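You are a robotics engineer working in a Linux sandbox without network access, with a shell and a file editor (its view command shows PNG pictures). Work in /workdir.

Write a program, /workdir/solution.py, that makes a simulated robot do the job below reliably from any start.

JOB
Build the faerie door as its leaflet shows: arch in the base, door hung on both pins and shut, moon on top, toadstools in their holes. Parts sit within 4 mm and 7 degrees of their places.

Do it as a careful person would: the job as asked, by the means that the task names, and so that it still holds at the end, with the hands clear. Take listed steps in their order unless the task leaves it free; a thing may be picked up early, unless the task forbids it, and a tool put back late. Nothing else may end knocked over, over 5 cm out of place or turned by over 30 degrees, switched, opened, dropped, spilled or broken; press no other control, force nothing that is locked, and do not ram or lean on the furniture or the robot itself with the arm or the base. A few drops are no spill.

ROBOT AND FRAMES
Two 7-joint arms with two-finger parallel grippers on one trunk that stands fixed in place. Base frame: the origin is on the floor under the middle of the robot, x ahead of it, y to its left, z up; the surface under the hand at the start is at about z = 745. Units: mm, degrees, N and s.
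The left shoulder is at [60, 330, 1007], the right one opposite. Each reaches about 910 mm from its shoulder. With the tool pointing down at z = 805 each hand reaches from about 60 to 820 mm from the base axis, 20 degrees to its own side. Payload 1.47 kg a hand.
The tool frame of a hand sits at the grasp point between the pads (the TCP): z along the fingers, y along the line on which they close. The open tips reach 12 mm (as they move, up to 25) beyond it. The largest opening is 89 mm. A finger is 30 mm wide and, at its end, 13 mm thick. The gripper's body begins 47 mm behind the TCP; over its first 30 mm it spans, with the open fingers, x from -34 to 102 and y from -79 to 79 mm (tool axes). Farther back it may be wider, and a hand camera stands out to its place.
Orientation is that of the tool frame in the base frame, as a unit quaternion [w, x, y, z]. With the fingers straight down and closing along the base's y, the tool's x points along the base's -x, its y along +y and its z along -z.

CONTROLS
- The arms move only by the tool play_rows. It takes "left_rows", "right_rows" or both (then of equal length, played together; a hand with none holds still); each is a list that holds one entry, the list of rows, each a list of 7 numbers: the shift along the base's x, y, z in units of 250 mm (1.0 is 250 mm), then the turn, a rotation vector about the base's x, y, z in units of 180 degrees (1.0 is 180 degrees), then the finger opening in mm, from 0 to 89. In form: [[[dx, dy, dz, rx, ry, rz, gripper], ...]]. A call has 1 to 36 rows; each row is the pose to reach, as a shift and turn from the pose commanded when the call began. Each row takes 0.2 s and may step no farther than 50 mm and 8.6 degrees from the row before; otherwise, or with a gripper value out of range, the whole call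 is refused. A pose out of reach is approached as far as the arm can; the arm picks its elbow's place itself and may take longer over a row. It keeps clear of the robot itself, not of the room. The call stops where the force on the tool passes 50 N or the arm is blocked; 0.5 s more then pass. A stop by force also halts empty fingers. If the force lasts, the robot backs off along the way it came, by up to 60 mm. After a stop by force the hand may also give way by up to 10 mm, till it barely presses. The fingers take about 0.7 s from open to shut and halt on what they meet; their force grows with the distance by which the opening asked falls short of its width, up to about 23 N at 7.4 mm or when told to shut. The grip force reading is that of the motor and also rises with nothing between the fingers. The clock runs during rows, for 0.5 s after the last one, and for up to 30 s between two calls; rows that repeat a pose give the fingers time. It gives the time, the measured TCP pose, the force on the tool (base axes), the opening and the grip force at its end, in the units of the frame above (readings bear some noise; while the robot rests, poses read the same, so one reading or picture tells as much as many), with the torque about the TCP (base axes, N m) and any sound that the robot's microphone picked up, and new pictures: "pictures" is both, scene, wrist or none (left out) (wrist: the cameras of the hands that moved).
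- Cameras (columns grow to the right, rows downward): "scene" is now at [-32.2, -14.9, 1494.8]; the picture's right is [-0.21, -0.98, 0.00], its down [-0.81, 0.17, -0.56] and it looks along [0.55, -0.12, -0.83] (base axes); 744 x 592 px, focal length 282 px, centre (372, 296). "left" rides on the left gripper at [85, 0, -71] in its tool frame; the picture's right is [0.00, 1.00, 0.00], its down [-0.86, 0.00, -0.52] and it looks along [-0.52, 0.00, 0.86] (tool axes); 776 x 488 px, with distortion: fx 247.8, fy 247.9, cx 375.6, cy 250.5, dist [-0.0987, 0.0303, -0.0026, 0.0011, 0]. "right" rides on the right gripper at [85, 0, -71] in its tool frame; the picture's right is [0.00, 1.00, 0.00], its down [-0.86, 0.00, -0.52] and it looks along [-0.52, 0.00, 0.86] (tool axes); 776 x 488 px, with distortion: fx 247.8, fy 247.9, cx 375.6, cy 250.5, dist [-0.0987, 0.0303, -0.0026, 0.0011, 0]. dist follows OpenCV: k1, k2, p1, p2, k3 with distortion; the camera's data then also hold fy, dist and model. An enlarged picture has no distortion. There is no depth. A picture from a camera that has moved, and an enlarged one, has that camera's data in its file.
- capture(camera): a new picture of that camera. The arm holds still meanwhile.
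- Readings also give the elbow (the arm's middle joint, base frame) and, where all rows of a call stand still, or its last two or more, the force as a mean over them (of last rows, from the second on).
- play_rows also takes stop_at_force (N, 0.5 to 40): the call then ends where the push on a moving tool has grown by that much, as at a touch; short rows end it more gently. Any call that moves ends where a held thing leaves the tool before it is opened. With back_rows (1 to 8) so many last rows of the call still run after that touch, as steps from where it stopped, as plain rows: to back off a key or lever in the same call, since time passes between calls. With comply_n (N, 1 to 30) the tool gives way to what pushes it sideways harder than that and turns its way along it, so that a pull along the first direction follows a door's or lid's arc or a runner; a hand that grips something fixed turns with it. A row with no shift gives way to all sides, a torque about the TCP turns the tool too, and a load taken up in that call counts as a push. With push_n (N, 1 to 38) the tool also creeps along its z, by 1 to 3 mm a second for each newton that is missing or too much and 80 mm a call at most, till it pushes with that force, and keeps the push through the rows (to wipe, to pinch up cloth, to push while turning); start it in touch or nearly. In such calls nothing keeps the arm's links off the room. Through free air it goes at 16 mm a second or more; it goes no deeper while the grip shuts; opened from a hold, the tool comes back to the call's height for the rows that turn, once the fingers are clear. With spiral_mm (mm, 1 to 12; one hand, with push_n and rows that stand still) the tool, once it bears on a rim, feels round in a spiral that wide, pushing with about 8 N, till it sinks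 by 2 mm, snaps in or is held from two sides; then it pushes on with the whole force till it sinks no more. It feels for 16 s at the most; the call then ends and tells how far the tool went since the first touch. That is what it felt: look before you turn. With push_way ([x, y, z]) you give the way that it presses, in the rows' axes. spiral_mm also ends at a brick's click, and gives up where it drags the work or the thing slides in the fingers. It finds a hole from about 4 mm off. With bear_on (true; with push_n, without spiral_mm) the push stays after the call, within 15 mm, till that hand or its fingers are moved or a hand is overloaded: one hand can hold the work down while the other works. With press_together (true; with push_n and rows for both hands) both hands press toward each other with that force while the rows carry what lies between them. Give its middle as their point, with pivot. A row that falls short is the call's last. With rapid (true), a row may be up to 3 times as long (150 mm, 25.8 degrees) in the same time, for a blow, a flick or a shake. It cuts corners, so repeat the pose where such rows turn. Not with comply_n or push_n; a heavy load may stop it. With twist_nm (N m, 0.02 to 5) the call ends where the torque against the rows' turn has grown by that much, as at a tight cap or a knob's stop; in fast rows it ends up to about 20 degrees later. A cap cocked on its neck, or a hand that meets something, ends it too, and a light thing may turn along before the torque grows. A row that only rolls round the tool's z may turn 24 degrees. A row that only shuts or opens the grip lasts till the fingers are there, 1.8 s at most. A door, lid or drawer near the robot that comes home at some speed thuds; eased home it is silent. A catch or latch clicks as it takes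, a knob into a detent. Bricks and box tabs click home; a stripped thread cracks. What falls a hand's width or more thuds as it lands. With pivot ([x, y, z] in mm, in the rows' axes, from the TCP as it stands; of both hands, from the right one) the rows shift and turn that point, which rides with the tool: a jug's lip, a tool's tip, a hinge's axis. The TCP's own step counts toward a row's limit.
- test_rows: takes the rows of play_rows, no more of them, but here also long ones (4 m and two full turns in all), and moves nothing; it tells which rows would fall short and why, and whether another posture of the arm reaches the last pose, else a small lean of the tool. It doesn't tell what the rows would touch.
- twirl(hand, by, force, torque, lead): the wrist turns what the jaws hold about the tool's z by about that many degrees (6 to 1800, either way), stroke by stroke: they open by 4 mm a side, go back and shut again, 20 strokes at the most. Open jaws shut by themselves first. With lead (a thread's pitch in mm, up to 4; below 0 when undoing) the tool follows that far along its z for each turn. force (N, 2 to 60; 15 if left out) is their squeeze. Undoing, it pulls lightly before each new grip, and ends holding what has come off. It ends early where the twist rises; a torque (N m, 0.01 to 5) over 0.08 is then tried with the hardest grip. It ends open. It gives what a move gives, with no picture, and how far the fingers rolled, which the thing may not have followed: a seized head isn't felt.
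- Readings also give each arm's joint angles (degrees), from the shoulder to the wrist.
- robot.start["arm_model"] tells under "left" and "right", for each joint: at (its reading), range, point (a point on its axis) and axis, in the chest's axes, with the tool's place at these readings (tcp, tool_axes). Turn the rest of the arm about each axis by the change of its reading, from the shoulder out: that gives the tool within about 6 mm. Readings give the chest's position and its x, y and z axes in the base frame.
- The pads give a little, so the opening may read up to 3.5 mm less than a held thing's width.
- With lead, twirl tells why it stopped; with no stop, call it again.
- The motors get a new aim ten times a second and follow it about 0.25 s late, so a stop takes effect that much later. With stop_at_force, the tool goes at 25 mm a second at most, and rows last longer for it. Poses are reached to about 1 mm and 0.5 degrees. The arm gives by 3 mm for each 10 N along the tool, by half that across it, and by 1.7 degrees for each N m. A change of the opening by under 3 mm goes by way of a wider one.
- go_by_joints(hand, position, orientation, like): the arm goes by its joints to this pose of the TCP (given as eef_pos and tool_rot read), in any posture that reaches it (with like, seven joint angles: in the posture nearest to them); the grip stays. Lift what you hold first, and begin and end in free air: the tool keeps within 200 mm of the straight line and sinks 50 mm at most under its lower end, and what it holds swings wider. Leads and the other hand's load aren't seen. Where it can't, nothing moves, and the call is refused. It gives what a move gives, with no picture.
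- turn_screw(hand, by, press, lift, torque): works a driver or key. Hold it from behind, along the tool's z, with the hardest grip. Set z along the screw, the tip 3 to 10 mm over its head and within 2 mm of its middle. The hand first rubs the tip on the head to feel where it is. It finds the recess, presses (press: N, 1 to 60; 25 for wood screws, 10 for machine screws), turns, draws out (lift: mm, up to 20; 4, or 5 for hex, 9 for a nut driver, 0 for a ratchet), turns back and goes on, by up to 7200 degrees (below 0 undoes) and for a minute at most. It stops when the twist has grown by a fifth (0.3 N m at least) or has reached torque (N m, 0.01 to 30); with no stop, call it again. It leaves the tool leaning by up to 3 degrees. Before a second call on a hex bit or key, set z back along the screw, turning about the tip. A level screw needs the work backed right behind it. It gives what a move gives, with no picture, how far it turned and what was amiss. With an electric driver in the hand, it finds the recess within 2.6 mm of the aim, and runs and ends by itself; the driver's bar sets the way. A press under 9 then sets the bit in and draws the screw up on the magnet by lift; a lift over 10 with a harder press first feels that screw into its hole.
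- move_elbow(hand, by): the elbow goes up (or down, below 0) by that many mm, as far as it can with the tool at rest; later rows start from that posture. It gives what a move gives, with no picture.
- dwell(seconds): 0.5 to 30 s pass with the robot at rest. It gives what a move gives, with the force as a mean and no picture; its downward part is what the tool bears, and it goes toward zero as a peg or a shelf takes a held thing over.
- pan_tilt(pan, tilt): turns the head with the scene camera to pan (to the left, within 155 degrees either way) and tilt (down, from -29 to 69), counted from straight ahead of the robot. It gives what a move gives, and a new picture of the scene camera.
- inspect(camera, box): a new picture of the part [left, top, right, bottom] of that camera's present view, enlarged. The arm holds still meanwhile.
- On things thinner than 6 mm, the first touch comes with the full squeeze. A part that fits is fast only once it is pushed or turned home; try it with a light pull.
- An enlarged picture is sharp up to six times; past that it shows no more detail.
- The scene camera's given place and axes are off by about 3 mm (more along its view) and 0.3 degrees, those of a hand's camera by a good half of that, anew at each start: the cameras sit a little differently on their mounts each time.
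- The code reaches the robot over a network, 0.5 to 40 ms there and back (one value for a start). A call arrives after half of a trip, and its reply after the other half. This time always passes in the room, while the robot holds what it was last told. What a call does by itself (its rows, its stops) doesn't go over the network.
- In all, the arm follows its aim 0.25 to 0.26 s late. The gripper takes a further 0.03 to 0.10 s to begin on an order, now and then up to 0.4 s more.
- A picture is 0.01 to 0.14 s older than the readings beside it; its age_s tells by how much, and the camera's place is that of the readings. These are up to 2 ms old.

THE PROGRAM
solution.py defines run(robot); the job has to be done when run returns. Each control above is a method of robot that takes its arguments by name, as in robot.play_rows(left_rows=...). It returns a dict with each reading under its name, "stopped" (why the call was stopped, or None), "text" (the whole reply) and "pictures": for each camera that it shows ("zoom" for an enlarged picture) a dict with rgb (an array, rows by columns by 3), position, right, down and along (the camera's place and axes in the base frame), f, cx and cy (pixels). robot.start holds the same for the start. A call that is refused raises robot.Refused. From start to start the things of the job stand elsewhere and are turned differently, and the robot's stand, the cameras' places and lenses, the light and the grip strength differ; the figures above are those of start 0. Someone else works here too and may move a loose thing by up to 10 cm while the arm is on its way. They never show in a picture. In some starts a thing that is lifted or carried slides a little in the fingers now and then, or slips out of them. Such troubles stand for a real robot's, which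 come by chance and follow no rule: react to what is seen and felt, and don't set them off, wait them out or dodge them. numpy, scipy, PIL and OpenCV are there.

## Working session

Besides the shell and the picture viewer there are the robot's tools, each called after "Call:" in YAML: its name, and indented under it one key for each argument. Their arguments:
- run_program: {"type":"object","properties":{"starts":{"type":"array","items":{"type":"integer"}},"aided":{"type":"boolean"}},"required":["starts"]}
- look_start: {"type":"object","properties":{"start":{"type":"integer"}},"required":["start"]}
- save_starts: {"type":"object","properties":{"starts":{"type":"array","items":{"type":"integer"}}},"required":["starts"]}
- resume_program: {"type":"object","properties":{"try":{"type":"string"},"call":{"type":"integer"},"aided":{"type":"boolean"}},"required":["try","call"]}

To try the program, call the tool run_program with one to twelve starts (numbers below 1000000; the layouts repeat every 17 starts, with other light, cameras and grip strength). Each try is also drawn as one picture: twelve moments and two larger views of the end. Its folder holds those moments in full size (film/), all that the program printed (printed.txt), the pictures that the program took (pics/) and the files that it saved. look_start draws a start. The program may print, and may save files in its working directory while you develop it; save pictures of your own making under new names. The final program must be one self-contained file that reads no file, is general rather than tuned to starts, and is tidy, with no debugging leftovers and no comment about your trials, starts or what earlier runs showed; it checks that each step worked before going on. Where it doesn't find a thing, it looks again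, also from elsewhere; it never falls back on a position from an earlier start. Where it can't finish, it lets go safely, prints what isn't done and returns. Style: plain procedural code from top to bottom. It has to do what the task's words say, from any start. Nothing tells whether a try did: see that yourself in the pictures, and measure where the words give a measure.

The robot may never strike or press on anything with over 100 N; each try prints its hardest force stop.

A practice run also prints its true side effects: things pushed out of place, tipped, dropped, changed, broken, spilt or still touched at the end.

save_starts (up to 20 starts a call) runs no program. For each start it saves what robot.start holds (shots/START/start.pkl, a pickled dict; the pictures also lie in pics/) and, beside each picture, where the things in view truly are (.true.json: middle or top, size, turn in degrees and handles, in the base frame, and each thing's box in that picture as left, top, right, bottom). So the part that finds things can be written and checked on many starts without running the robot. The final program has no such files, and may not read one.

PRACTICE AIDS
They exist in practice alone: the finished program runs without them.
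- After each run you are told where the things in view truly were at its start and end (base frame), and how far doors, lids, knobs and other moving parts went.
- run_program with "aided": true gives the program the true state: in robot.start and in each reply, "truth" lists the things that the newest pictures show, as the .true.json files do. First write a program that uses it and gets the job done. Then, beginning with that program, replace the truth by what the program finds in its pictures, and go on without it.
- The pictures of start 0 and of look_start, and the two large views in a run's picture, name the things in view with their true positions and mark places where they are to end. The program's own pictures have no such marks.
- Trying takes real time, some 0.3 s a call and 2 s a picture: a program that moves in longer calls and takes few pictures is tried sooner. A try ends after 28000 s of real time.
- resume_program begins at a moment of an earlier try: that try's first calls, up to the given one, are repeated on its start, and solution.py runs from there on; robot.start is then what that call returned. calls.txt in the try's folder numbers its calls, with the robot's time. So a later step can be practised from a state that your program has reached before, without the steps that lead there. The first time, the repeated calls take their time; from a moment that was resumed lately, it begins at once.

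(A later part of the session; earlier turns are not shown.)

```bash
cd /workdir; wc -l dev/src/*; cat dev/src/50_looking*
```

```text
  166 dev/src/10_geometry.py
  117 dev/src/20_shapes.py
  258 dev/src/30_vision.py
  279 dev/src/40_arms.py
  349 dev/src/50_looking.py
  277 dev/src/60_planning.py
  313 dev/src/70_job.py
  105 dev/src/90_dev.py
 1864 total


# ---------------------------------------------------------------- looking

PARTS = ('arch', 'door', 'moon', 'red', 'purple')
FREE = (20, 20, 20, 20, 20, 20)  # the doubt about a thing that may lie anyhow: along and about x, y and z
FLAT = (20, 20, 0.01, 0.002, 0.002, 10)  # the doubt about a thing that stands flat at a known height
YAWS = dict(base=(-180, 180), board=(-175, -5), leaflet=(-125, -55), tray=(-110, -70))  # how each may be turned
WHITE = {}  # for each camera: the table's colour
MOUNT = {}  # for each camera: its pose on the hand, or the correction of its given pose on the head


def camera_pose(picture):
    left, _, right = np.linalg.svd(np.array([picture['right'], picture['down'], picture['along']]).T)
    return pose(picture['position'], left @ right)


def camera_now(camera):
    return (STATE['scene'] if camera == 'scene' else tool(camera)) @ MOUNT[camera]


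def robot_parts():
    """The hands and the links of the arms, which may hide things."""
    parts = [(hand_shape(round(STATE[hand + '_grip_width'])), tool(hand)) for hand in HANDS]
    for hand in HANDS:
        top, elbow, wrist = forward(hand, joints(hand))[1][[1, 3, 5]]
        for a, b in ((elbow, top), (wrist, elbow)):
            parts.append((ARM_LINK, pose(a, turn(unit(np.cross(Z, b - a)), angle(Z, b - a)))))
    return parts


def photograph(camera, points, margin=15):
    """An enlarged picture of the points, with some mm around them."""
    lens = STATE['robot'].start['pictures'][camera]
    local = apply(inverse(camera_now(camera)), points)
    depth = np.maximum(local[:, 2:], 40)
    flat = np.vstack([(local[:, :2] + side * margin) / depth for side in (-1, 1)]).clip(-1.3, 1.3)
    k1, k2 = lens.get('dist', (0, 0))[:2]
    r2 = (flat ** 2).sum(axis=1, keepdims=True)
    size = np.array(lens['rgb'].shape[1::-1])
    pixels = (flat * (1 + k1 * r2 + k2 * r2 ** 2) * lens['f'] + (lens['cx'], lens['cy'])).clip(0, size)
    half = size / 2 * np.clip((np.ptp(pixels, axis=0) / size).max(), 1 / 6, 1)
    centre = np.clip((pixels.min(axis=0) + pixels.max(axis=0)) / 2, half, size - half)
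    box = np.rint([*(centre - half), *(centre + half)]).astype(int).tolist()
    picture = command('inspect', camera=camera, box=box)['pictures']['zoom']
    shot = dict(rgb=cv2.GaussianBlur(np.float32(picture['rgb']), (0, 0), 0.8), f=picture['f'], maps={},
                camera=camera_now(camera), centre=np.array([picture['cx'], picture['cy']]) - 0.5, hands=robot_parts())
    if camera not in WHITE:
        WHITE[camera] = table_colour(shot)
    shot['rgb'] /= WHITE[camera]
    return shot


def table_colour(shot):
    grid = apply(WORLD['table'], [(x, y, 0) for x in range(-350, 351, 10) for y in range(-220, 221, 10)])
    pixels = project(shot, grid)[0]
    u, v = np.rint(pixels[framed(shot, pixels)]).astype(int).T
    colours = shot['rgb'][v, u]
    greyness = colours.min(axis=1) / (colours.max(axis=1) + 1)
    colours = colours[greyness >= min(0.75, np.percentile(greyness, 85))]
    return np.median(colours[colours.sum(axis=1) >= np.percentile(colours.sum(axis=1), 40)], axis=0)


def corners(name, T=None):
    return apply(WORLD[name] if T is None else T, SHAPES[name]['corners'])


def in_the_way(name, supports=True):
    """The other things that may hide some of this one."""
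    names = PARTS + (('base', 'board') if supports else ())
    return ([(SHAPES[n], WORLD[n]) for n in names if n != name and n in WORLD]
            + [(SHAPES[n], tool(hand) @ G) for hand, (n, G) in HELD.items() if n != name])


def viewpoint(hand, middle, distance, sights, name=None, lean=10):
    """Takes the hand to where its camera sees the middle from a new side. Gives whether it could."""
    lens, now, options = MOUNT[hand][:3, 3], joints(hand), []
    spot = lens + distance * np.array([-0.36, 0, 0.93])
    probes = apply(WORLD[name], painted(SHAPES[name])[:60, :3]) if name in WORLD else middle[None]
    for yaw, tilt, back in product(range(0, 360, 30), (-15, 0, 15, 30, 45), (0, 50, 110)):
        R = turn(Z, yaw) @ DOWN @ turn(Y, -tilt)
        T = pose(middle - R @ (spot + back * unit(spot - lens)), R)
        sight = unit(apply(T, lens) - middle)
        sameness = max([0] + [45 - angle(sight, earlier) for earlier in sights])
        options.append((sameness + 0.15 * back + 0.4 * abs(tilt - lean), T, sight))
    options.sort(key=lambda option: option[0])
    scored = []
    for cost, T, sight in options:
        if scored and cost > min(score[0] for score in scored) and len(scored) > 5:
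            break
        q = posture(hand, T)
        if q is not None and room(hand, T, q, 89, HELD.get(hand)) > 12:
            covered = hidden(probes, apply(T, lens), in_the_way(name, False)).mean()
            scored.append((cost + 0.05 * abs(q - now).max() + 60 * covered, T, sight))
    for _, T, sight in sorted(scored, key=lambda score: score[0])[:4]:
        if travel(hand, T):
            sights.append(sight)
            return True
    return False


def views(hand, name, leans=(10, 10), margin=20):
    """Pictures of a thing from several sides."""
    shape, sights = SHAPES[name], []
    middle, distance = apply(WORLD[name], shape['middle']), 165 + 0.9 * shape['radius']
    return [photograph(hand, corners(name), margin) for lean in leans if viewpoint(hand, middle, distance, sights, name, lean)]


def nearest_hand(point):
    """The hand to look with: the one that is out already, unless the point is far from it."""
    def cost(hand):
        distance = np.linalg.norm((point - shoulder(hand))[:2])
        return max(distance, 600) + 0.1 * distance + 60 * parked(hand)
    return min(HANDS, key=cost)


def best_of(*found):
    """The surest of some (pose, sureness) pairs."""
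    return max(found, key=lambda candidate: candidate[1])


def measure(name, T, shots, reaches=(6, 3, 1.5, 1), doubt=FREE, axes=np.eye(3)):
    """Fits a thing to pictures. Gives its pose, and from 0 to 1 how sure it is that the thing is there."""
    others = in_the_way(name)
    T, met, _ = fit(SHAPES[name], T, shots, reaches, doubt, axes, others)
    return T, met * min(1, colour_share(SHAPES[name], T, shots, others, SHAPES[name]['paint']) / 0.7)


def measure_part(name, T, shots, reaches=(6, 3, 1.5, 1)):
    """Like measure. The arch and the door look much alike from front and back, so their ironwork decides which it is."""
    if name not in ('arch', 'door'):
        return measure(name, T, shots, reaches, FLAT if name == 'base' else FREE)
    found = [measure(name, T @ pose(R=turn(Z, spin)), shots, reaches) for spin in (0, 180)]
    iron = [colour_share(SHAPES[name], T, shots, in_the_way(name), PAINTS.index('iron')) for T, _ in found]
    return found[np.argmax([sure + 0.5 * share for (_, sure), share in zip(found, iron)])]


def measure_host(host, shots):
    """Sees whether a thing that parts go into is still in its place, and just where. The arch can lean in its sockets."""
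    leans, rocking = ((-5, 0, 5), 0.3) if host == 'arch' else ((), 0.01)
    found = []
    for guess in [WORLD[host]] + [upright(WORLD[host]) @ pose(R=turn(X, lean)) for lean in leans]:
        if all(sure < 0.5 for _, sure in found):
            found += [measure(host, guess, shots, reaches, (1, 1, 0.15, rocking, rocking, 0.5)) for reaches in ((3, 2, 1), (10, 6, 3, 2, 1))]
    T, sure = best_of(*found)
    if sure > 0.25:
        WORLD[host] = T
    return sure > 0.25


def check_host(name, shots):
    """If a part is near its seat, measures its host and sets the pictures right by it; a seated part moves along."""
    home = homes(name)[0] if name in PARTS else None
    if home and home['host'] in WORLD and np.linalg.norm((WORLD[name] - raised(home, 0))[:3, 3]) < 100:
        host = home['host']
        seated, on_host = at_home(name), inverse(WORLD[host]) @ WORLD[name]
        if measure_host(host, shots):
            for shot in shots:
                align(shot, host, (3, 1.5, 1), 0.5)
            if seated:
                WORLD[name] = WORLD[host] @ on_host


def align(shot, name, reaches, doubt):
    """Corrects a picture's camera by a thing whose pose is known. Gives the correction and the share of edges met."""
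    _, met, correction = fit(SHAPES[name], WORLD[name], [shot], reaches, (0.001,) * 6, others=in_the_way(name), mount=doubt)
    shot['camera'] = shot['camera'] @ correction
    return correction, met


def rests(name, T):
    """Whether a part at T would touch something without sinking into the table or the leaflet."""
    points = apply(T, SHAPES[name]['points'])
    gap = {n: least_gap(SHAPES[n], WORLD[n], points) for n in WORLD if n not in (name, 'unknown', 'clutter', 'walls')}
    return min(gap.values()) < 8 and gap['table'] > -6 and gap.get('leaflet', 0) > -8


def search(name, shots, points):
    """The likeliest pose of a part near any of the points, however it lies, and how sure that is."""
    shape, others, found = SHAPES[name], in_the_way(name, False), [(None, 0)]
    skin = shape['skin'][shape['skin'][:, 6] == shape['paint'], :3]
    if 'leaflet' in WORLD:
        points = points[gaps(SHAPES['leaflet'], apply(inverse(WORLD['leaflet']), points)) > 6]
    for spot in colour_spots(shape, shots, points, others, 5):
        Rs = Rotation.from_quat(RANDOM.normal(size=(1500, 4))).as_matrix()
        ps = spot - np.einsum('nij,nj->ni', Rs, RANDOM.choice(skin, len(Rs)))
        for guess, _ in climb(shape, Rs, ps, shots, others):
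            T, sure = measure_part(name, guess, shots, (8, 4, 2, 1.5))
            found.append((T, sure * (1 if rests(name, T) else 0.4)))
        if max(sure for _, sure in found) > 0.5:
            break
    return best_of(*found)


def search_flat(name, shots, z, region=((280, -480), (800, 480))):
    """The likeliest pose of a thing that stands flat at height z, and how sure that is."""
    yaws = YAWS[name]
    Rs = np.array([turn(Z, yaw) for yaw in RANDOM.uniform(*yaws, 2500)])
    ps = RANDOM.uniform((*region[0], z), (*region[1], z), (len(Rs), 3))
    found = []
    for guess, score in climb(SHAPES[name], Rs, ps, shots, in_the_way(name, False), np.array([X, Y]), np.array([Z])):
        for spin in (0, 180):
            T = guess @ pose(R=turn(Z, spin))
            if yaws[0] <= np.degrees(np.arctan2(T[1, 0], T[0, 0])) <= yaws[1]:
                T, sure = measure(name, T, shots, (16, 8, 4, 2), FLAT)
                found.append((T, sure * min(1, max(score, 0) / 0.6)))
    return best_of(*found, (None, 0))


def search_leaflet(shots):
    """The leaflet stands behind the board, facing the robot."""
    x, _, z = WORLD['table'][:3, 3]
    return search_flat('leaflet', shots, z, ((x + 150, -480), (x + 450, 480)))


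def grid_around(T, half_width, half_depth, step=8):
    """Points over the table around a pose."""
    xs, ys = np.arange(-half_width, half_width + 1, step), np.arange(-half_depth, half_depth + 1, step)
    return apply(T, list(product(xs, ys, (6, 16, 35, 60, 80, 120))))


def set_board(T):
    WORLD.update(board=T, table=T, clutter=pose(T[:3, 3]))


def scene_picture(pan, tilt):
    """Both arms out of the way, and the table as the head sees it."""
    for hand in HANDS:
        park(hand)
    STATE['scene'] = camera_pose(command('pan_tilt', pan=pan, tilt=tilt)['pictures']['scene'])
    return photograph('scene', apply(WORLD['table'], list(product((-450, 450), (-250, 380), (0, 220)))), 0)


def find_furniture():
    """The board, the base and the leaflet, roughly, from the head; it looks again where it is in doubt."""
    best = dict(board=0.15, base=0.15, leaflet=0.15)
    for pan, tilt in ((0, 52), (-12, 47), (12, 56)):
        shots, z = [scene_picture(pan, tilt)], WORLD['table'][2, 3]
        for name in best:
            T, sure = search_leaflet(shots) if name == 'leaflet' else search_flat(name, shots, z + 9 * (name == 'base'))
            if sure > best[name]:
                WORLD[name], best[name] = T, sure
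                if name == 'board':
                    set_board(T)
        if min(best.values()) > 0.3:
            break
    if 'board' not in WORLD or 'base' not in WORLD:
        raise Setback('the board or the base is not to be seen')


def calibration_views(hand):
    """Pictures of the base at several turns and leans of the hand, and the base's pose that suits them all."""
    for _ in range(3):
        shots = views(hand, 'base', (0, 35, 0, 35))
        T, _, correction = fit(SHAPES['base'], WORLD['base'], shots, (16, 8, 4, 2, 1.5, 1), (20, 20, 20, 0.005, 0.005, 20), mount=1)
        met = [fit(SHAPES['base'], T, [dict(shot, camera=shot['camera'] @ correction)], (1.5,), (0.001,) * 6)[1] for shot in shots]
        if len(shots) > 2 and min(met) > 0.25:
            WORLD['base'] = T
            return shots, T
        find_furniture()
    raise Setback(f'the {hand} camera does not see the base')


def calibrate():
    """Finds how each camera sits on its hand, and the height of the board."""
    expected, near = WORLD['base'][2, 3], nearest_hand(WORLD['base'][:3, 3])
    seen = {hand: calibration_views(hand) for hand in (near, other_hand(near))}
    height = np.median([expected] + [T[2, 3] for _, T in seen.values()])
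    for hand, (shots, T) in seen.items():
        WORLD['base'], _, correction = fit(SHAPES['base'], shifted(T, Z * (height - T[2, 3])), shots, (16, 8, 4, 2, 1.5, 1), FLAT, mount=1)
        MOUNT[hand] = MOUNT[hand] @ correction
    set_board(shifted(WORLD['board'], Z * (height - 9 - WORLD['board'][2, 3])))


def overview(hand):
    """Wide pictures of the board and the table around it, from above."""
    shots, sights = [], []
    for x in (-120, 120, 0):
        middle = apply(WORLD['board'], (x, 0, 20))
        if viewpoint(hand, middle, 340, sights, lean=0):
            shots.append(photograph(hand, apply(WORLD['board'], list(product((x - 230, x + 230), (-220, 220), (0,)))), 0))
    return shots


def find_parts(shots):
    """Confirms each part where it was last seen, or else searches the whole table for it."""
    for name in ('door', 'red', 'purple', 'moon', 'arch'):
        if any(name == held for held, _ in HELD.values()):
            continue
        T, sure = measure(name, WORLD[name], shots, (8, 4, 2, 1.5)) if name in WORLD else (None, 0)
        if sure < 0.4:
            T, sure = best_of((T, sure), search(name, shots, grid_around(WORLD['board'], 400, 300)))
        WORLD.pop(name, None)
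        if sure > 0.15:
            WORLD[name] = T


def find_tray():
    """Measures the tray from two sides, for work close to it."""
    x, y, z = WORLD['tray'][:3, 3]
    rim, sights = apply(WORLD['tray'], (-115, 0, 55)), []
    shots = [photograph('right', corners('tray'), 70) for _ in range(2) if viewpoint('right', rim, 330, sights)]
    T, sure = search_flat('tray', shots, z, ((x - 90, y - 130), (x + 90, y + 50))) if shots else (None, 0)
    if sure > 0.12:
        WORLD['tray'] = T


def survey():
    """Looks over the whole table from a safe height."""
    for hand in HANDS:
        go_up(hand)
    WORLD['unknown'] = WORLD['table']
    shots = overview(nearest_hand(WORLD['board'][:3, 3]))
    del WORLD['unknown']
    for name in ('base', 'board'):
        T, sure = measure(name, WORLD[name], shots, (16, 8, 4, 2), FLAT)
        if sure < 0.3:
            T, sure = best_of((T, sure), search_flat(name, shots, WORLD[name][2, 3]))
        if sure > 0.2:
            WORLD[name] = T
    set_board(WORLD['board'])
    scene = scene_picture(RANDOM.uniform(-8, 8), 52)
    MOUNT['scene'] = MOUNT['scene'] @ align(scene, 'base', (16, 8, 4, 2), 1.5)[0]
    T, sure = search_leaflet([scene])
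    if sure > 0.2:
        WORLD['leaflet'] = T
    find_parts(shots + [scene])


def locate(name):
    """Measures a thing from close by; if it is not where it was, looks around it and then over the whole table."""
    for _ in range(5):
        if name in WORLD:
            before = WORLD[name]
            hand = nearest_hand(before[:3, 3])
            shots = views(hand, name) or views(other_hand(hand), name)
            if shots:
                check_host(name, shots)
            T, sure = measure_part(name, WORLD[name], shots) if shots else (None, 0)
            if sure < 0.45 and shots and name in PARTS:
                ground = pose((*apply(before, SHAPES[name]['middle'])[:2], WORLD['table'][2, 3]))
                T, sure = best_of((T, sure), search(name, shots, grid_around(ground, 100, 100, 5)))
            if sure > 0.3:
                WORLD[name] = T
                if len(shots) > 1 and np.linalg.norm(corners(name).mean(axis=0) - corners(name, before).mean(axis=0)) < 25:
                    return
                continue
        survey()
    raise Setback(f'the {name} is not to be found')
```

```bash
cd /workdir; cat dev/src/70_job*
```

```text
# ---------------------------------------------------------------- handling parts

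# The arch would rock along with a spiral, so its pins are felt for by taps at these offsets.
PROBES = [1.8 * turn(Z, bearing) @ X for bearing in (0, 180, 60, 240, 120, 300)]


def set_grip(hand, opening):
    play(hand, [tool(hand)] * 6, opening)


def take(hand, name, grasp):
    """Checks from just over the part that it is still there, then grips and lifts it."""
    clear = clear_of(name, grasp['T'])
    if not travel(hand, WORLD[name] @ clear, opened(grasp['width'])):
        raise Setback(f'there is no clear path to the {name}')
    T, sure = measure(name, WORLD[name], [photograph(hand, corners(name))], (4, 2, 1), (2, 2, 0.1, 0.1, 0.1, 1))
    if sure < 0.25 or np.linalg.norm(corners(name, T) - corners(name), axis=1).max() > 4:
        raise Setback(f'the {name} is not where it was')
    WORLD[name] = T
    settle(hand, T @ clear @ pose((0, 0, 10)))
    if feel(hand, T @ grasp['T'], 4, 4):
        play(hand, [tool(hand) @ pose((0, 0, -1))])
    elif apart(tool(hand), T @ grasp['T'])[0] > 0.8:
        settle(hand, T @ grasp['T'], stop_at_force=4)
    if apart(tool(hand), T @ grasp['T'])[0] < 4:
        set_grip(hand, 0)
    if abs(STATE[hand + '_grip_width'] - grasp['width'] + 1) > 4:
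        set_grip(hand, opened(grasp['width']))
        follow(hand, line(tool(hand), T @ clear, 8))
        raise Setback(f'the fingers did not close on the {name}')
    offset = (inverse(tool(hand)) @ WORLD.pop(name) @ grasp['T'])[:3, 3]
    HELD[hand] = name, shifted(inverse(grasp['T']), offset * (1, 0, 1))
    up = shifted(tool(hand), 25 * Z)
    follow(hand, line(tool(hand), up, 4) + line(up, shifted(tool(hand), (freed(name, T) - T)[:3, 3]), 6))


def side_views(hand, host, points):
    """Pictures from the head and the idle hand, each set right by the host in it."""
    around = np.vstack([points, corners(host).clip(points.min(axis=0) - 110, points.max(axis=0) + 110)])
    shots = [photograph(camera, around, 10) for camera in ('scene', other_hand(hand))]
    return [shot for shot in shots if align(shot, host, (5, 2.5, 1.5), 0.5)[1] > 0.25]


def measure_hold(hand, host):
    """Sees how the part sits in the fingers now; it may have slid or turned between the pads. Gives by how much."""
    name, hold = HELD[hand]
    frame, shape, before = tool(hand), SHAPES[name], tool(hand) @ hold
    shots = [photograph(hand, corners(name, before), 15)] + side_views(hand, host, corners(name, before))
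    doubt = (6, 0.7, 6, 3 if 'round' in shape else 0.7, 5, 0.7)
    Rs = np.array([turn(frame[:3, 1], spin) for spin in RANDOM.normal(0, 12, 200)])
    ps = frame[:3, 3] + Rs @ (before - frame)[:3, 3] + RANDOM.normal(0, 7, (200, 2)) @ frame[:3, [0, 2]].T
    guesses = climb(shape, Rs @ before[:3, :3], ps, shots, in_the_way(name), frame[:3, [0, 2]].T, frame[:3, [1]].T)
    found = [measure(name, guess, shots, (5, 2.5, 1.2, 1), doubt, frame[:3, :3]) for guess in [before] + [T for T, _ in guesses]]
    T, sure = max(found, key=lambda candidate: candidate[1] - 0.004 * min(sum(apart(candidate[0], before)), 15))
    if sure > 0.2:
        HELD[hand] = name, inverse(frame) @ T
    return np.linalg.norm(corners(name, frame @ HELD[hand][1]) - corners(name, before), axis=1).max()


def host_in_place(hand, host):
    """A look from the carrying hand at what its part goes into. Gives whether that is still there."""
    if host != 'board':
        return measure_host(host, [photograph(hand, corners(host), 8)])
    around = apply(tool(hand) @ HELD[hand][1], list(product((-130, 130), (-130, 130), (0,))))
    measure_host(host, [photograph(hand, around, 8)])
    return True


def carrying(hand, T):
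    """The tool's pose that puts the held part at T."""
    return T @ inverse(HELD[hand][1])


def line_up(hand, goal):
    """Brings the part just over its seat, looking again after each large correction."""
    for _ in range(3):
        if measure_hold(hand, goal['host']) < 3:
            break
        settle(hand, carrying(hand, raised(goal, 14, 1)), stop_at_force=5)
    if goal['aside'].any():
        feel(hand, carrying(hand, raised(goal, 11, 1)), 4, 5)
        feel(hand, carrying(hand, raised(goal, 11)), 4, 5)
        measure_hold(hand, goal['host'])
    settle(hand, carrying(hand, raised(goal, 4)), stop_at_force=5)


def lower(hand, goal, grope):
    """Lowers the part by touch; with grope, it feels round for the seat if it lands on the rim. Gives whether it went in."""
    name, host, depth = HELD[hand][0], goal['host'], goal['depth']
    seat = carrying(hand, raised(goal, -depth))
    below = shifted(seat, -2.5 * Z)

    def height():
        return tool(hand)[2, 3] - seat[2, 3]

    feel(hand, below, 1.5, 3)
    if not depth:
        return True
    rough, grope = height() > 1.5, grope and abs(height() - depth) < 3
    if grope and host != 'arch':
        play(hand, [tool(hand)] * 2, push_n=5, spiral_mm=3, push_way=[0, 0, -1])
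    for aside in PROBES if grope and host == 'arch' else ():
        if height() > depth - 3:
            up, over = shifted(tool(hand), 4 * Z), shifted(seat, aside + (height() + 4) * Z)
            play(hand, [up, up, over, over] + line(over, shifted(below, aside), 1.5), stop_at_force=3)
    if 1.5 < height() <= depth - 3:
        feel(hand, shifted(tool(hand), -(height() + 2.5) * Z), 1, 8)
    if rough:
        host_in_place(hand, host)
    measure_hold(hand, host)
    T = tool(hand) @ HELD[hand][1]
    return on_pins(T) if goal['aside'].any() else sits(name, T, goal)


def lift_out(hand, goal):
    up = shifted(tool(hand), Z * max(carrying(hand, raised(goal, 10))[2, 3] - tool(hand)[2, 3], 3))
    follow(hand, line(tool(hand), up, 3) + line(up, carrying(hand, raised(goal, 14, 1)), 4, 2))


def let_go(hand):
    name, hold = HELD.pop(hand)
    WORLD[name] = tool(hand) @ hold
    set_grip(hand, opened(STATE[hand + '_grip_width']))
    follow(hand, line(tool(hand), WORLD[name] @ clear_of(name, inverse(hold)), 8))


def put(hand, goal):
    """Carries the held part to a goal and seats it there."""
    name, host = HELD[hand][0], goal['host']
    for attempt in range(5):
        over = carrying(hand, raised(goal, 22, 1))
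        if apart(tool(hand), over)[0] > 15 and not travel(hand, over):
            raise Setback(f'there is no clear path for the {name}')
        if not host_in_place(hand, host):
            locate(host)
            continue
        line_up(hand, goal)
        if lower(hand, goal, attempt > 0):
            return let_go(hand)
        lift_out(hand, goal)
    raise Setback(f'the {name} does not go in')


def put_down(hand):
    """Frees the hand safely: the part goes back to a stand or onto the board, or else straight down."""
    name, hold = HELD[hand]
    grasp = dict(T=inverse(hold), width=STATE[hand + '_grip_width'])
    goals = sum(beds(name, tool(hand) @ hold), stands(name))
    goals.sort(key=lambda goal: lean_cost(raised(goal, 0) @ grasp['T']) + goal['cost'])
    goal = next((goal for goal in goals if can_put(hand, name, grasp, goal)), None)
    try:
        if goal:
            put(hand, goal)
    finally:
        if hand in HELD:
            height = corners(name, tool(hand) @ HELD[hand][1])[:, 2].min() - WORLD['table'][2, 3]
            feel(hand, shifted(tool(hand), -height * Z), 3, 4)
            let_go(hand)


def door_pushes():
    """Ways to push the door with the closed fingers, all the way or else half of it.

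    Gives the hand, the door's angles on the way, and the tool's pose on the door.
    """
    start, fingers = max(door_angle(), 0), hand_shape(0)['corners']
    whole = np.r_[np.arange(start + 12, 12, -4), np.arange(12, -3.1, -1.5)]
    hands = sorted(HANDS, key=lambda hand: hand != nearest_hand(WORLD['door'][:3, 3]))
    for angles, spins in product((whole, whole[whole > start / 2]), ((90, -90), (0, 180))):
        for away, along, spin in product((10, 25, 0, 40), (0, 20, -20, 35, -35), spins):
            R = turn(X, away) @ turn(Y, along) @ turn(Z, spin) @ DOWN
            tips = fingers[fingers[:, 2] > 10] @ R.T
            contact = pose((5 - tips[:, 0].mean(), -2.9 - tips[:, 1].max(), 88 - tips[:, 2].min()), R)
            path = [WORLD['arch'] @ hung(a) @ contact for a in angles]
            coming, going = ([shifted(T, height * Z) for height in (45, 22, 0)] for T in (path[0], path[-1]))
            for hand in hands:
                if can_pass(hand, coming, 0) and can_pass(hand, path[::2] + going[::-1], 0, ignore=('door',)):
                    yield hand, angles, contact


def shut_door():
    """Eases the door shut, which also sets a forward leaning arch upright."""
    for hand, angles, contact in door_pushes():
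        arches = [WORLD['arch'] if a > 12 else upright(WORLD['arch']) for a in angles]
        sweep = [arch @ hung(a) @ contact for arch, a in zip(arches, angles)]
        if travel(hand, shifted(sweep[0], 45 * Z), 0):
            if not feel(hand, sweep[0], 5, 5):
                play(hand, sweep, stop_at_force=4)
                WORLD.update(arch=arches[-1], door=arches[-1] @ hung(max(angles[-1], 0)))
            off = shifted(tool(hand), -10 * (tool(hand) @ inverse(contact))[:3, 1])
            return follow(hand, line(tool(hand), off, 4) + line(off, shifted(off, 45 * Z), 10))
    raise Setback('no hand can reach the front of the door')


# ---------------------------------------------------------------- the job

def done(name):
    if not at_home(name):
        return False
    straight = name not in ('arch', 'door') or angle(WORLD['arch'][:3, 2], Z) < 1.5
    return straight and (name != 'door' or abs(door_angle()) < 2.5)


def next_move(name, tried):
    """Home if that can be done; else to where the part is easier to take, or a neighbour out of its way.

    Gives the part to move, and the hand, grasp and goal for it.
    """
    both_ends = np.vstack([corners(name), corners(name, raised(homes(name)[0], 0))])
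    if least_gap(SHAPES['tray'], WORLD['tray'], both_ends, 100) < 70:
        find_tray()
    plan = first_plan(name, ways_home(name) + ways_to_stand(name), tried)
    if plan:
        return name, *plan
    moved = [mover for mover, _, _ in tried]
    for mover in sorted([name] * (not standing(name)) + neighbours(name), key=moved.count):
        if mover != name:
            locate(mover)
        plan = first_plan(mover, ways_to_stand(mover) * (mover != name) + ways_to_lie(mover), tried)
        if plan:
            return mover, *plan
    plan = plan_move(name, homes(name), tried, ignore=('clutter',))
    if plan is None:
        raise Setback(f'there is no way to move the {name}')
    return name, *plan


def recover():
    for hand in HANDS:
        try:
            if hand in HELD:
                put_down(hand)
            go_up(hand)
        except Setback as setback:
            print(setback)


def fit_part(name):
    """Does one step of the leaflet, and looks at the result. Gives whether it is done."""
    tried = []
    for _ in range(14):
        try:
            locate(name)
            if done(name):
                return True
            if name in ('arch', 'door') and at_home('door'):
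                shut_door()
                continue
            mover, hand, grasp, goal = next_move(name, tried)
            tried.append((mover, hand, grasp['kind']))
            take(hand, mover, grasp)
            put(hand, goal)
        except Setback as setback:
            print(f'{name}: {setback}')
            recover()
    return False


def prepare():
    """Parks the arms, finds everything and calibrates the cameras."""
    WORLD.update(table=pose((480, -40, 745)), walls=pose())
    for hand in sorted(HANDS, key=lambda hand: apart(tool(hand), PARKED[hand])[0]):
        park(hand)
    find_furniture()
    WORLD['unknown'] = WORLD['table']
    calibrate()
    WORLD.update({name: raised(stands(name)[0], -12) for name in ('arch', 'door')})
    WORLD['tray'] = pose(WORLD['board'][:3, 3] - 450 * Y, turn(Z, -90))  # as near as it can stand, till it is measured
    survey()


def unfinished():
    """A last look at the whole; gives the parts that are not as the leaflet shows."""
    shots = views(nearest_hand(WORLD['arch'][:3, 3]), 'arch', (25, 25, 25), 60)
    check_host('arch', shots)
    doubtful = []
    for name in PARTS:
        T, sure = measure(name, WORLD[name], shots, (4, 2, 1.5), (3,) * 6)
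        WORLD[name] = T if sure > 0.3 else WORLD[name]
        if sure <= 0.3 or not done(name):
            doubtful.append(name)
    return doubtful


def touch_up():
    """Sets right what has shifted meanwhile, till a look at the whole shows nothing amiss. Gives what is not done."""
    for _ in range(3):
        doubtful = unfinished()
        left = [name for name in doubtful if not fit_part(name)]
        if left or not doubtful:
            break
    return left


def run(robot):
    STATE.update(robot.start, robot=robot)
    GRIP.update(left=89.0, right=89.0)
    MOUNT.update({hand: inverse(tool(hand)) @ camera_pose(robot.start['pictures'][hand]) for hand in HANDS}, scene=pose())
    left = list(PARTS)
    try:
        prepare()
        while left and fit_part(left[0]):
            left.pop(0)
        if not left:
            left = touch_up()
        for hand in HANDS:
            park(hand)
    except Setback as setback:
        print(setback)
        recover()
    print('Not done: ' + ', '.join(left) if left else 'The faerie door is built.')
```

```bash
cd /workdir; cat dev/src/10_geometry.py dev/src/20_shapes.py
```

```text
"""Builds the faerie door: arch, door, moon, toadstools, in the leaflet's order.

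Every part has a shape model. Parts are found by colour, measured by fitting the model's
edges to pictures, and measured again in the hand just before they are lowered into place.
Poses are 4 x 4 matrices in the base frame; lengths are in mm and angles in degrees.
"""
from functools import lru_cache
from itertools import product

import cv2
import numpy as np
from scipy.spatial import ConvexHull
from scipy.spatial.transform import Rotation

X, Y, Z = np.eye(3)
RANDOM = np.random.default_rng(0)


# ---------------------------------------------------------------- poses

def turn(axis, degrees=1.0):
    return cv2.Rodrigues(np.asarray(axis, float) * np.radians(degrees))[0]


def turn_vector(R):
    return Rotation.from_matrix(R).as_rotvec(degrees=True)


def pose(p=(0, 0, 0), R=np.eye(3)):
    T = np.eye(4)
    T[:3, :3], T[:3, 3] = R, p
    return T


def inverse(T):
    return pose(-T[:3, :3].T @ T[:3, 3], T[:3, :3].T)


def apply(T, points):
    return np.asarray(points, float) @ T[:3, :3].T + T[:3, 3]


def shifted(T, by):
    return pose(T[:3, 3] + by, T[:3, :3])


def upright(T):
    return pose(T[:3, 3], turn(Z, np.degrees(np.arctan2(T[1, 0], T[0, 0]))))


def between(A, B, share):
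    spin = turn(turn_vector(B[:3, :3] @ A[:3, :3].T), share)
    return pose(A[:3, 3] + share * (B[:3, 3] - A[:3, 3]), spin @ A[:3, :3])


def unit(v):
    return v / (np.linalg.norm(v, axis=-1, keepdims=True) + 1e-12)


def angle(a, b):
    return np.degrees(np.arccos(np.clip(unit(a) @ unit(b), -1, 1)))


def apart(A, B):
    """Distance and angle between two poses."""
    return np.linalg.norm(A[:3, 3] - B[:3, 3]), np.linalg.norm(turn_vector(A[:3, :3] @ B[:3, :3].T))


# ---------------------------------------------------------------- shape models

PAINTS = ['plain', 'stone', 'teal', 'gold', 'red', 'purple', 'moss', 'wood', 'iron', 'cream', 'paper', 'ink', 'table']


def solid(points, paint='plain'):
    """A convex piece."""
    hull = ConvexHull(np.array(points, float))
    planes = hull.equations[np.unique(hull.equations.round(3) + 0.0, axis=0, return_index=True)[1]]
    return dict(hull=hull, planes=planes, paint=PAINTS.index(paint))


def block(xs, ys, zs, paint='plain'):
    return solid(list(product(xs, ys, zs)), paint)


def slab(outline, ys, paint):
    """An outline in x and z, drawn out along y."""
    return solid([(x, y, z) for x, z in outline for y in ys], paint)


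def arc(x, y, radius, first=0, last=360, sides=16):
    a = np.radians(np.linspace(first, last, sides + 1))
    return np.c_[np.cos(a), np.sin(a)] * radius + (x, y)


def lathe(x, y, profile, paint, sides=16):
    """A profile of (radius, z), turned about an upright axis."""
    return solid([(u, v, z) for r, z in profile for u, v in arc(x, y, r, sides=sides)[:-1]], paint)


def band(outer, inner, half, bevel, paint):
    """The strip between two lines in x and z, 2 * half thick, with bevelled edges."""
    sections = [[(x, side * y, z) for p, q in (ends, ends[::-1]) for side in (-1, 1)
                 for (x, z), y in ((p, half - bevel), (p + (q - p) * min(bevel / np.linalg.norm(q - p), 0.3), half))]
                for ends in np.stack([outer, inner], axis=1)]
    return [solid(a + b, paint) for a, b in zip(sections, sections[1:])]


def oblong(x, y, width, depth):
    return np.array([(-1, -1), (1, -1), (1, 1), (-1, 1), (-1, -1)]) * (width / 2, depth / 2) + (x, y)


def patch(outline, z, paint):
    """Edges round a hole or spot (outline anticlockwise) in a level face of the given paint."""
    points = np.array([(x, y, z) for x, y in outline])
    return [(a, b, Z, Z, np.cross(Z, unit(b - a)), PAINTS.index(paint)) for a, b in zip(points, points[1:])]


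def gaps(shape, points):
    """About how far each point lies outside a shape; below 0 inside it."""
    beyond = points @ shape['planes'][:, :3].T + shape['planes'][:, 3]
    return np.maximum.reduceat(beyond, shape['starts'], axis=1).min(axis=1)


def least_gap(shape, T, points, most=30.0):
    """The smallest gap between a shape at T and any of the points, counted up to most."""
    local = apply(inverse(T), points)
    near = ((local > shape['box'][0] - most) & (local < shape['box'][1] + most)).all(axis=1)
    return min(most, gaps(shape, local[near]).min()) if near.any() else most


def make_shape(solids, patches=(), step=2.0, skin_step=4.0):
    """Joins convex pieces, and spreads sample points over their skin and along their edges."""
    shape = dict(planes=np.vstack([s['planes'] for s in solids]), solids=solids,
                 starts=np.cumsum([0] + [len(s['planes']) for s in solids[:-1]]),
                 corners=np.vstack([s['hull'].points for s in solids]))
    edges, skin = [], []
    for piece in solids:
        hull = piece['hull']
        normals, facets = hull.equations[:, :3], hull.points[hull.simplices]
        for i, k in product(range(len(normals)), range(3)):
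            j = hull.neighbors[i, k]
            if j > i and normals[i] @ normals[j] < 0.9999:
                a, b = np.delete(facets[i], k, axis=0)
                edges.append((a, b, normals[i], normals[j], unit(normals[i] + normals[j]), piece['paint']))
        areas = np.linalg.norm(np.cross(facets[:, 1] - facets[:, 0], facets[:, 2] - facets[:, 0]), axis=1)
        pick = RANDOM.choice(len(areas), int(hull.area / skin_step ** 2) + 1, p=areas / areas.sum())
        points = np.einsum('ni,nij->nj', RANDOM.dirichlet([1, 1, 1], len(pick)), facets[pick])
        skin.append(np.c_[points, normals[pick], np.full(len(pick), piece['paint'])])
    samples = []
    for a, b, n1, n2, out, paint in edges + list(patches):
        count = max(1, round(np.linalg.norm(b - a) / step))
        samples += [[*(a + (b - a) * (i + 0.5) / count), *unit(b - a), *n1, *n2, *out, paint] for i in range(count)]
    samples, skin = np.array(samples), RANDOM.permutation(np.vstack(skin))
    at, n1, n2 = samples[:, :3], samples[:, 6:9], samples[:, 9:12]
    bare = (gaps(shape, at + 0.1 * n1 - 0.05 * n2) > 0) & (gaps(shape, at + 0.1 * n2 - 0.05 * n1) > 0)
    shape['edges'] = samples[bare | (n1 == n2).all(axis=1)]
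    shape['skin'] = skin[gaps(shape, skin[:, :3] + 0.1 * skin[:, 3:6]) > 0]
    shape['box'] = shape['corners'].min(axis=0), shape['corners'].max(axis=0)
    shape['points'] = np.vstack([np.unique(shape['corners'].round(1), axis=0), RANDOM.permutation(shape['edges'])[:400, :3],
                                 shape['skin'][:300, :3]])
    shape['paint'] = solids[0]['paint']
    shape['middle'] = shape['skin'][shape['skin'][:, 6] == shape['paint'], :3].mean(axis=0)
    shape['radius'] = np.linalg.norm(shape['corners'] - shape['middle'], axis=1).max()
    return shape


# In a part's own frame x points to the right, y to the back and z up from its foot.
HINGE_ON_ARCH = np.array([-47.0, -16.45, 18])
HINGE_ON_DOOR = np.array([-47.1, -4.1, 0])


def arch_shape():
    x, y, _ = HINGE_ON_ARCH
    outer, inner = ([(r, 0), *arc(0, 94.3, r, 0, 180, 14), (-r, 0)] for r in (56, 34.1))
    solids = band(outer, inner, 8, 1, 'stone')
    solids += [block((-8.8, 8.8), (-8, 8), (148, 153), 'stone'), block((-2.4, 2.4), (-2.4, 2.4), (153, 161.5), 'iron')]
    for ledge, tip in ((36, 47.1), (86, 101.2)):
        solids += [block((x - 4.4, x + 4.4), (y - 4.3, -8), (ledge - 4.3, ledge), 'iron'),
                   lathe(x, y, [(1.9, ledge), (1.9, tip - 2), (0.7, tip)], 'iron', 8)]
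    return make_shape(solids)


def door_shape():
    x, y, _ = HINGE_ON_DOOR
    solids = [slab([(-37, 0), (37, 0), *arc(0, 76, 37, 0, 180, 12)], (-2.9, 2.9), 'teal')]
    for z in (22, 72):
        solids += [block((x + 4, 8), (-5, -2.9), (z - 3, z + 3), 'iron'), lathe(x, y, [(5.95, z - 4), (5.95, z + 4)], 'iron')]
    knob = lathe(27.1, 48, [(5, 9), (5, 12), (3, 13)], 'gold', 12)['hull'].points
    return make_shape(solids + [solid(knob @ turn(X, 90).T, 'gold')], step=1.5, skin_step=2)


def moon_shape():
    solids = band(arc(0, 29.85, 20.05, 164, 376, 14), arc(0, 39.1, 18.4, 189, 351, 14), 5.5, 0.8, 'gold')
    return make_shape(solids + [block((-8.95, 8.95), (-6.95, 6.95), (0, 10.9), 'gold')], step=1, skin_step=2)


def toadstool_shape(paint, radius, stem, neck, rim, top):
    cap = [(0.93 * radius, neck), *arc(0, rim, (radius, top - rim), 0, 78, 6), (0.1, top)]
    stalk = [(stem - 0.8, 0), (stem, 0.8), (stem, neck)]
    return dict(make_shape([lathe(0, 0, cap, paint, 24), lathe(0, 0, stalk, 'cream', 12)], step=1.5, skin_step=2.5), round=True)


def base_shape():
    left = [(-49.7, -65.8), (-82.6, -57.2), (-89, -51.5), (-100.7, -11.6), (-96.1, 37.7), (-91.2, 46.2), (-71, 63)]
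    right = [(51.8, -66.7), (86.6, -54), (91.1, -47.5), (99.9, -8), (94.6, 40.8), (92, 47.3), (70, 63.9)]
    solids = [solid([(k * x, k * y, z) for x, y in half + [(0, -61.8), (0, 68)] for k, z in layers], paint)
              for paint, layers in (('moss', ((1, 13), (1, 27), (0.985, 28))), ('plain', ((1, 0), (1, 13))))
              for half in (left, right)]
    holes = [oblong(-45, 32, 23.2, 17.3), oblong(45, 32, 23.2, 17.3), arc(-73.9, -28, 5.8), arc(68, -26, 7.6)]
    stones = [arc(-0.1, -2, (22.9, 12.7), sides=9), arc(-12.1, -29.9, (16.1, 8.95), sides=9),
              arc(13.9, -45.9, (13.4, 7.45), sides=9)]
    patches = [e for hole in holes for e in patch(hole, 27.2, 'moss')]
    patches += [e for stone in stones for e in patch(stone, 28.8, 'moss')]
    return make_shape(solids, patches, step=3, skin_step=8)


def board_shape():
    racks = [((-198, -62), (53, 87)), ((-158, -96.5), (-56, -43.7)), ((-158, -96.5), (-36.4, -24.3)), ((75, 195), (-112, -78.4))]
    solids = [block((-230, 230), (-140, 140), (0, 9), 'wood')] + [block(xs, ys, (9, 21), 'wood') for xs, ys in racks]
    holes = [arc(100, -95.2, 7.8), arc(170, -95.2, 5.9)]
    shape = make_shape(solids, [e for hole in holes for e in patch(hole, 21, 'wood')], step=5, skin_step=16)
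    around = [(x, y, 0, *Z, PAINTS.index('table')) for x in range(-275, 276, 10) for y in range(-185, 186, 10)
              if abs(x) > 235 or abs(y) > 145]
    return dict(shape, skin=RANDOM.permutation(np.vstack([shape['skin'], around])), backdrop=True)


def leaflet_shape():
    """The leaning sheet on its stand, with its darkest prints."""
    sheet = pose((0, -91, 2), turn(X, -27))
    prints = [((-192, -105), (180, 208)), ((62, 188), (22, 106)), ((-75, 22), (16, 46)), ((-55, -6), (46, 104)),
              ((35, 68), (192, 230))]
    solids = [slab([(-210, 0), (210, 0), (-210, 298), (210, 298)], (0, 4), 'paper')]
    solids += [block(us, (-0.3, 0), vs, 'ink') for us, vs in prints]
    solids = [solid(apply(sheet, piece['hull'].points), PAINTS[piece['paint']]) for piece in solids]
    stand = solid([(x, y, z) for x in (-205, 205) for y, z in ((-86, 0), (97, 0), (46, 255))])
    shape = make_shape(solids + [stand], step=8, skin_step=12)
    front = shape['skin'][shape['skin'][:, 3:6] @ sheet[:3, 1] < -0.9]
    ink = front[front[:, 6] == PAINTS.index('ink')]
    return dict(shape, skin=RANDOM.permutation(np.vstack([front] + [ink] * 4)))


def tray_shape():
    """The laundry tray, and the shirt heaped in it."""
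    tub = solid([(x, y, z) for inset, z in ((10, 0), (0, 55)) for x, y in oblong(0, 0, 230 - inset, 300 - inset)], 'cream')
    shape = make_shape([tub, lathe(8, 8, [(92, 55), (80, 85), (45, 115)], 'purple')], step=8, skin_step=14)
    return dict(shape, edges=shape['edges'][shape['edges'][:, 15] == shape['paint']])


SHAPES = dict(arch=arch_shape(), door=door_shape(), moon=moon_shape(), base=base_shape(), board=board_shape(),
              red=toadstool_shape('red', 24, 7, 58.3, 62.7, 76), purple=toadstool_shape('purple', 18, 5.2, 44.6, 48, 58.3),
              leaflet=leaflet_shape(), tray=tray_shape())
ARM_LINK = make_shape([lathe(0, 0, [(65, -50), (65, 400)], 'plain', 8)], step=500, skin_step=200)

# Room to keep out of. The table, the clutter to the left of the board and the space over things not yet
# found are placed by the board; the walls and the robot's own stands are in the base frame.
ZONES = dict(table=[block((-900, 900), (-900, 900), (-300, 0))], unknown=[block((-330, 330), (-600, 600), (0, 190))],
             clutter=[block((-300, 300), (325, 900), (0, 55))],
             walls=[block((-500, 1500), (side * 540, side * 900), (0, 2000)) for side in (-1, 1)]
             + [lathe(x, y, [(r, 0), (r, top)], 'plain', 8) for x, y, r, top in ((60, 330, 85, 1100), (60, -330, 85, 1100), (-20, 0, 70, 1600))])
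SHAPES.update({name: make_shape(solids, step=500, skin_step=200) for name, solids in ZONES.items()})


def fingertip(opening):
    """How far the fingertips reach beyond the TCP; they swing on links."""
    return np.sqrt(55 ** 2 - (opening / 2 - 9) ** 2) - 30.3


@lru_cache(maxsize=None)
def hand_shape(opening):
    """Fingers, links, body, wrist and camera, in the tool frame."""
    tip, solids = fingertip(opening), []
    for side in (-1, 1):
        y = side * (opening / 2 + np.array([0, 6, 13, 16, 31]))
        pad = [(-16, tip - 40), (16, tip - 40), (16, tip - 2.5), (13.5, tip), (-13.5, tip), (-16, tip - 2.5)]
        solids += [slab(pad, y[[0, 1]], 'plain'), block((-10, 10), y[[1, 2]], (tip - 40, tip - 7)),
                   solid([(x, v, tip + z) for x in (-15, 15) for v, z in
                          ((y[0], -40), (y[3], -40), (y[4], -60), (y[4], -68), (y[0], -68))])]
    solids += [block((-32, 34), (-54, 54), (-150, -47)), block((-9, 9), (-86, 86), (-100, -43)),
               block((-60, -32), (-20, 20), (-150, -78)), lathe(0, 0, [(48, -250), (48, -150)], 'plain', 8),
               solid([(x, y, z) for y in (-15, 15) for x, z in ((70, -74), (98, -61), (108, -88), (34, -140), (34, -110))])]
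    return make_shape(solids, step=6, skin_step=14)
```

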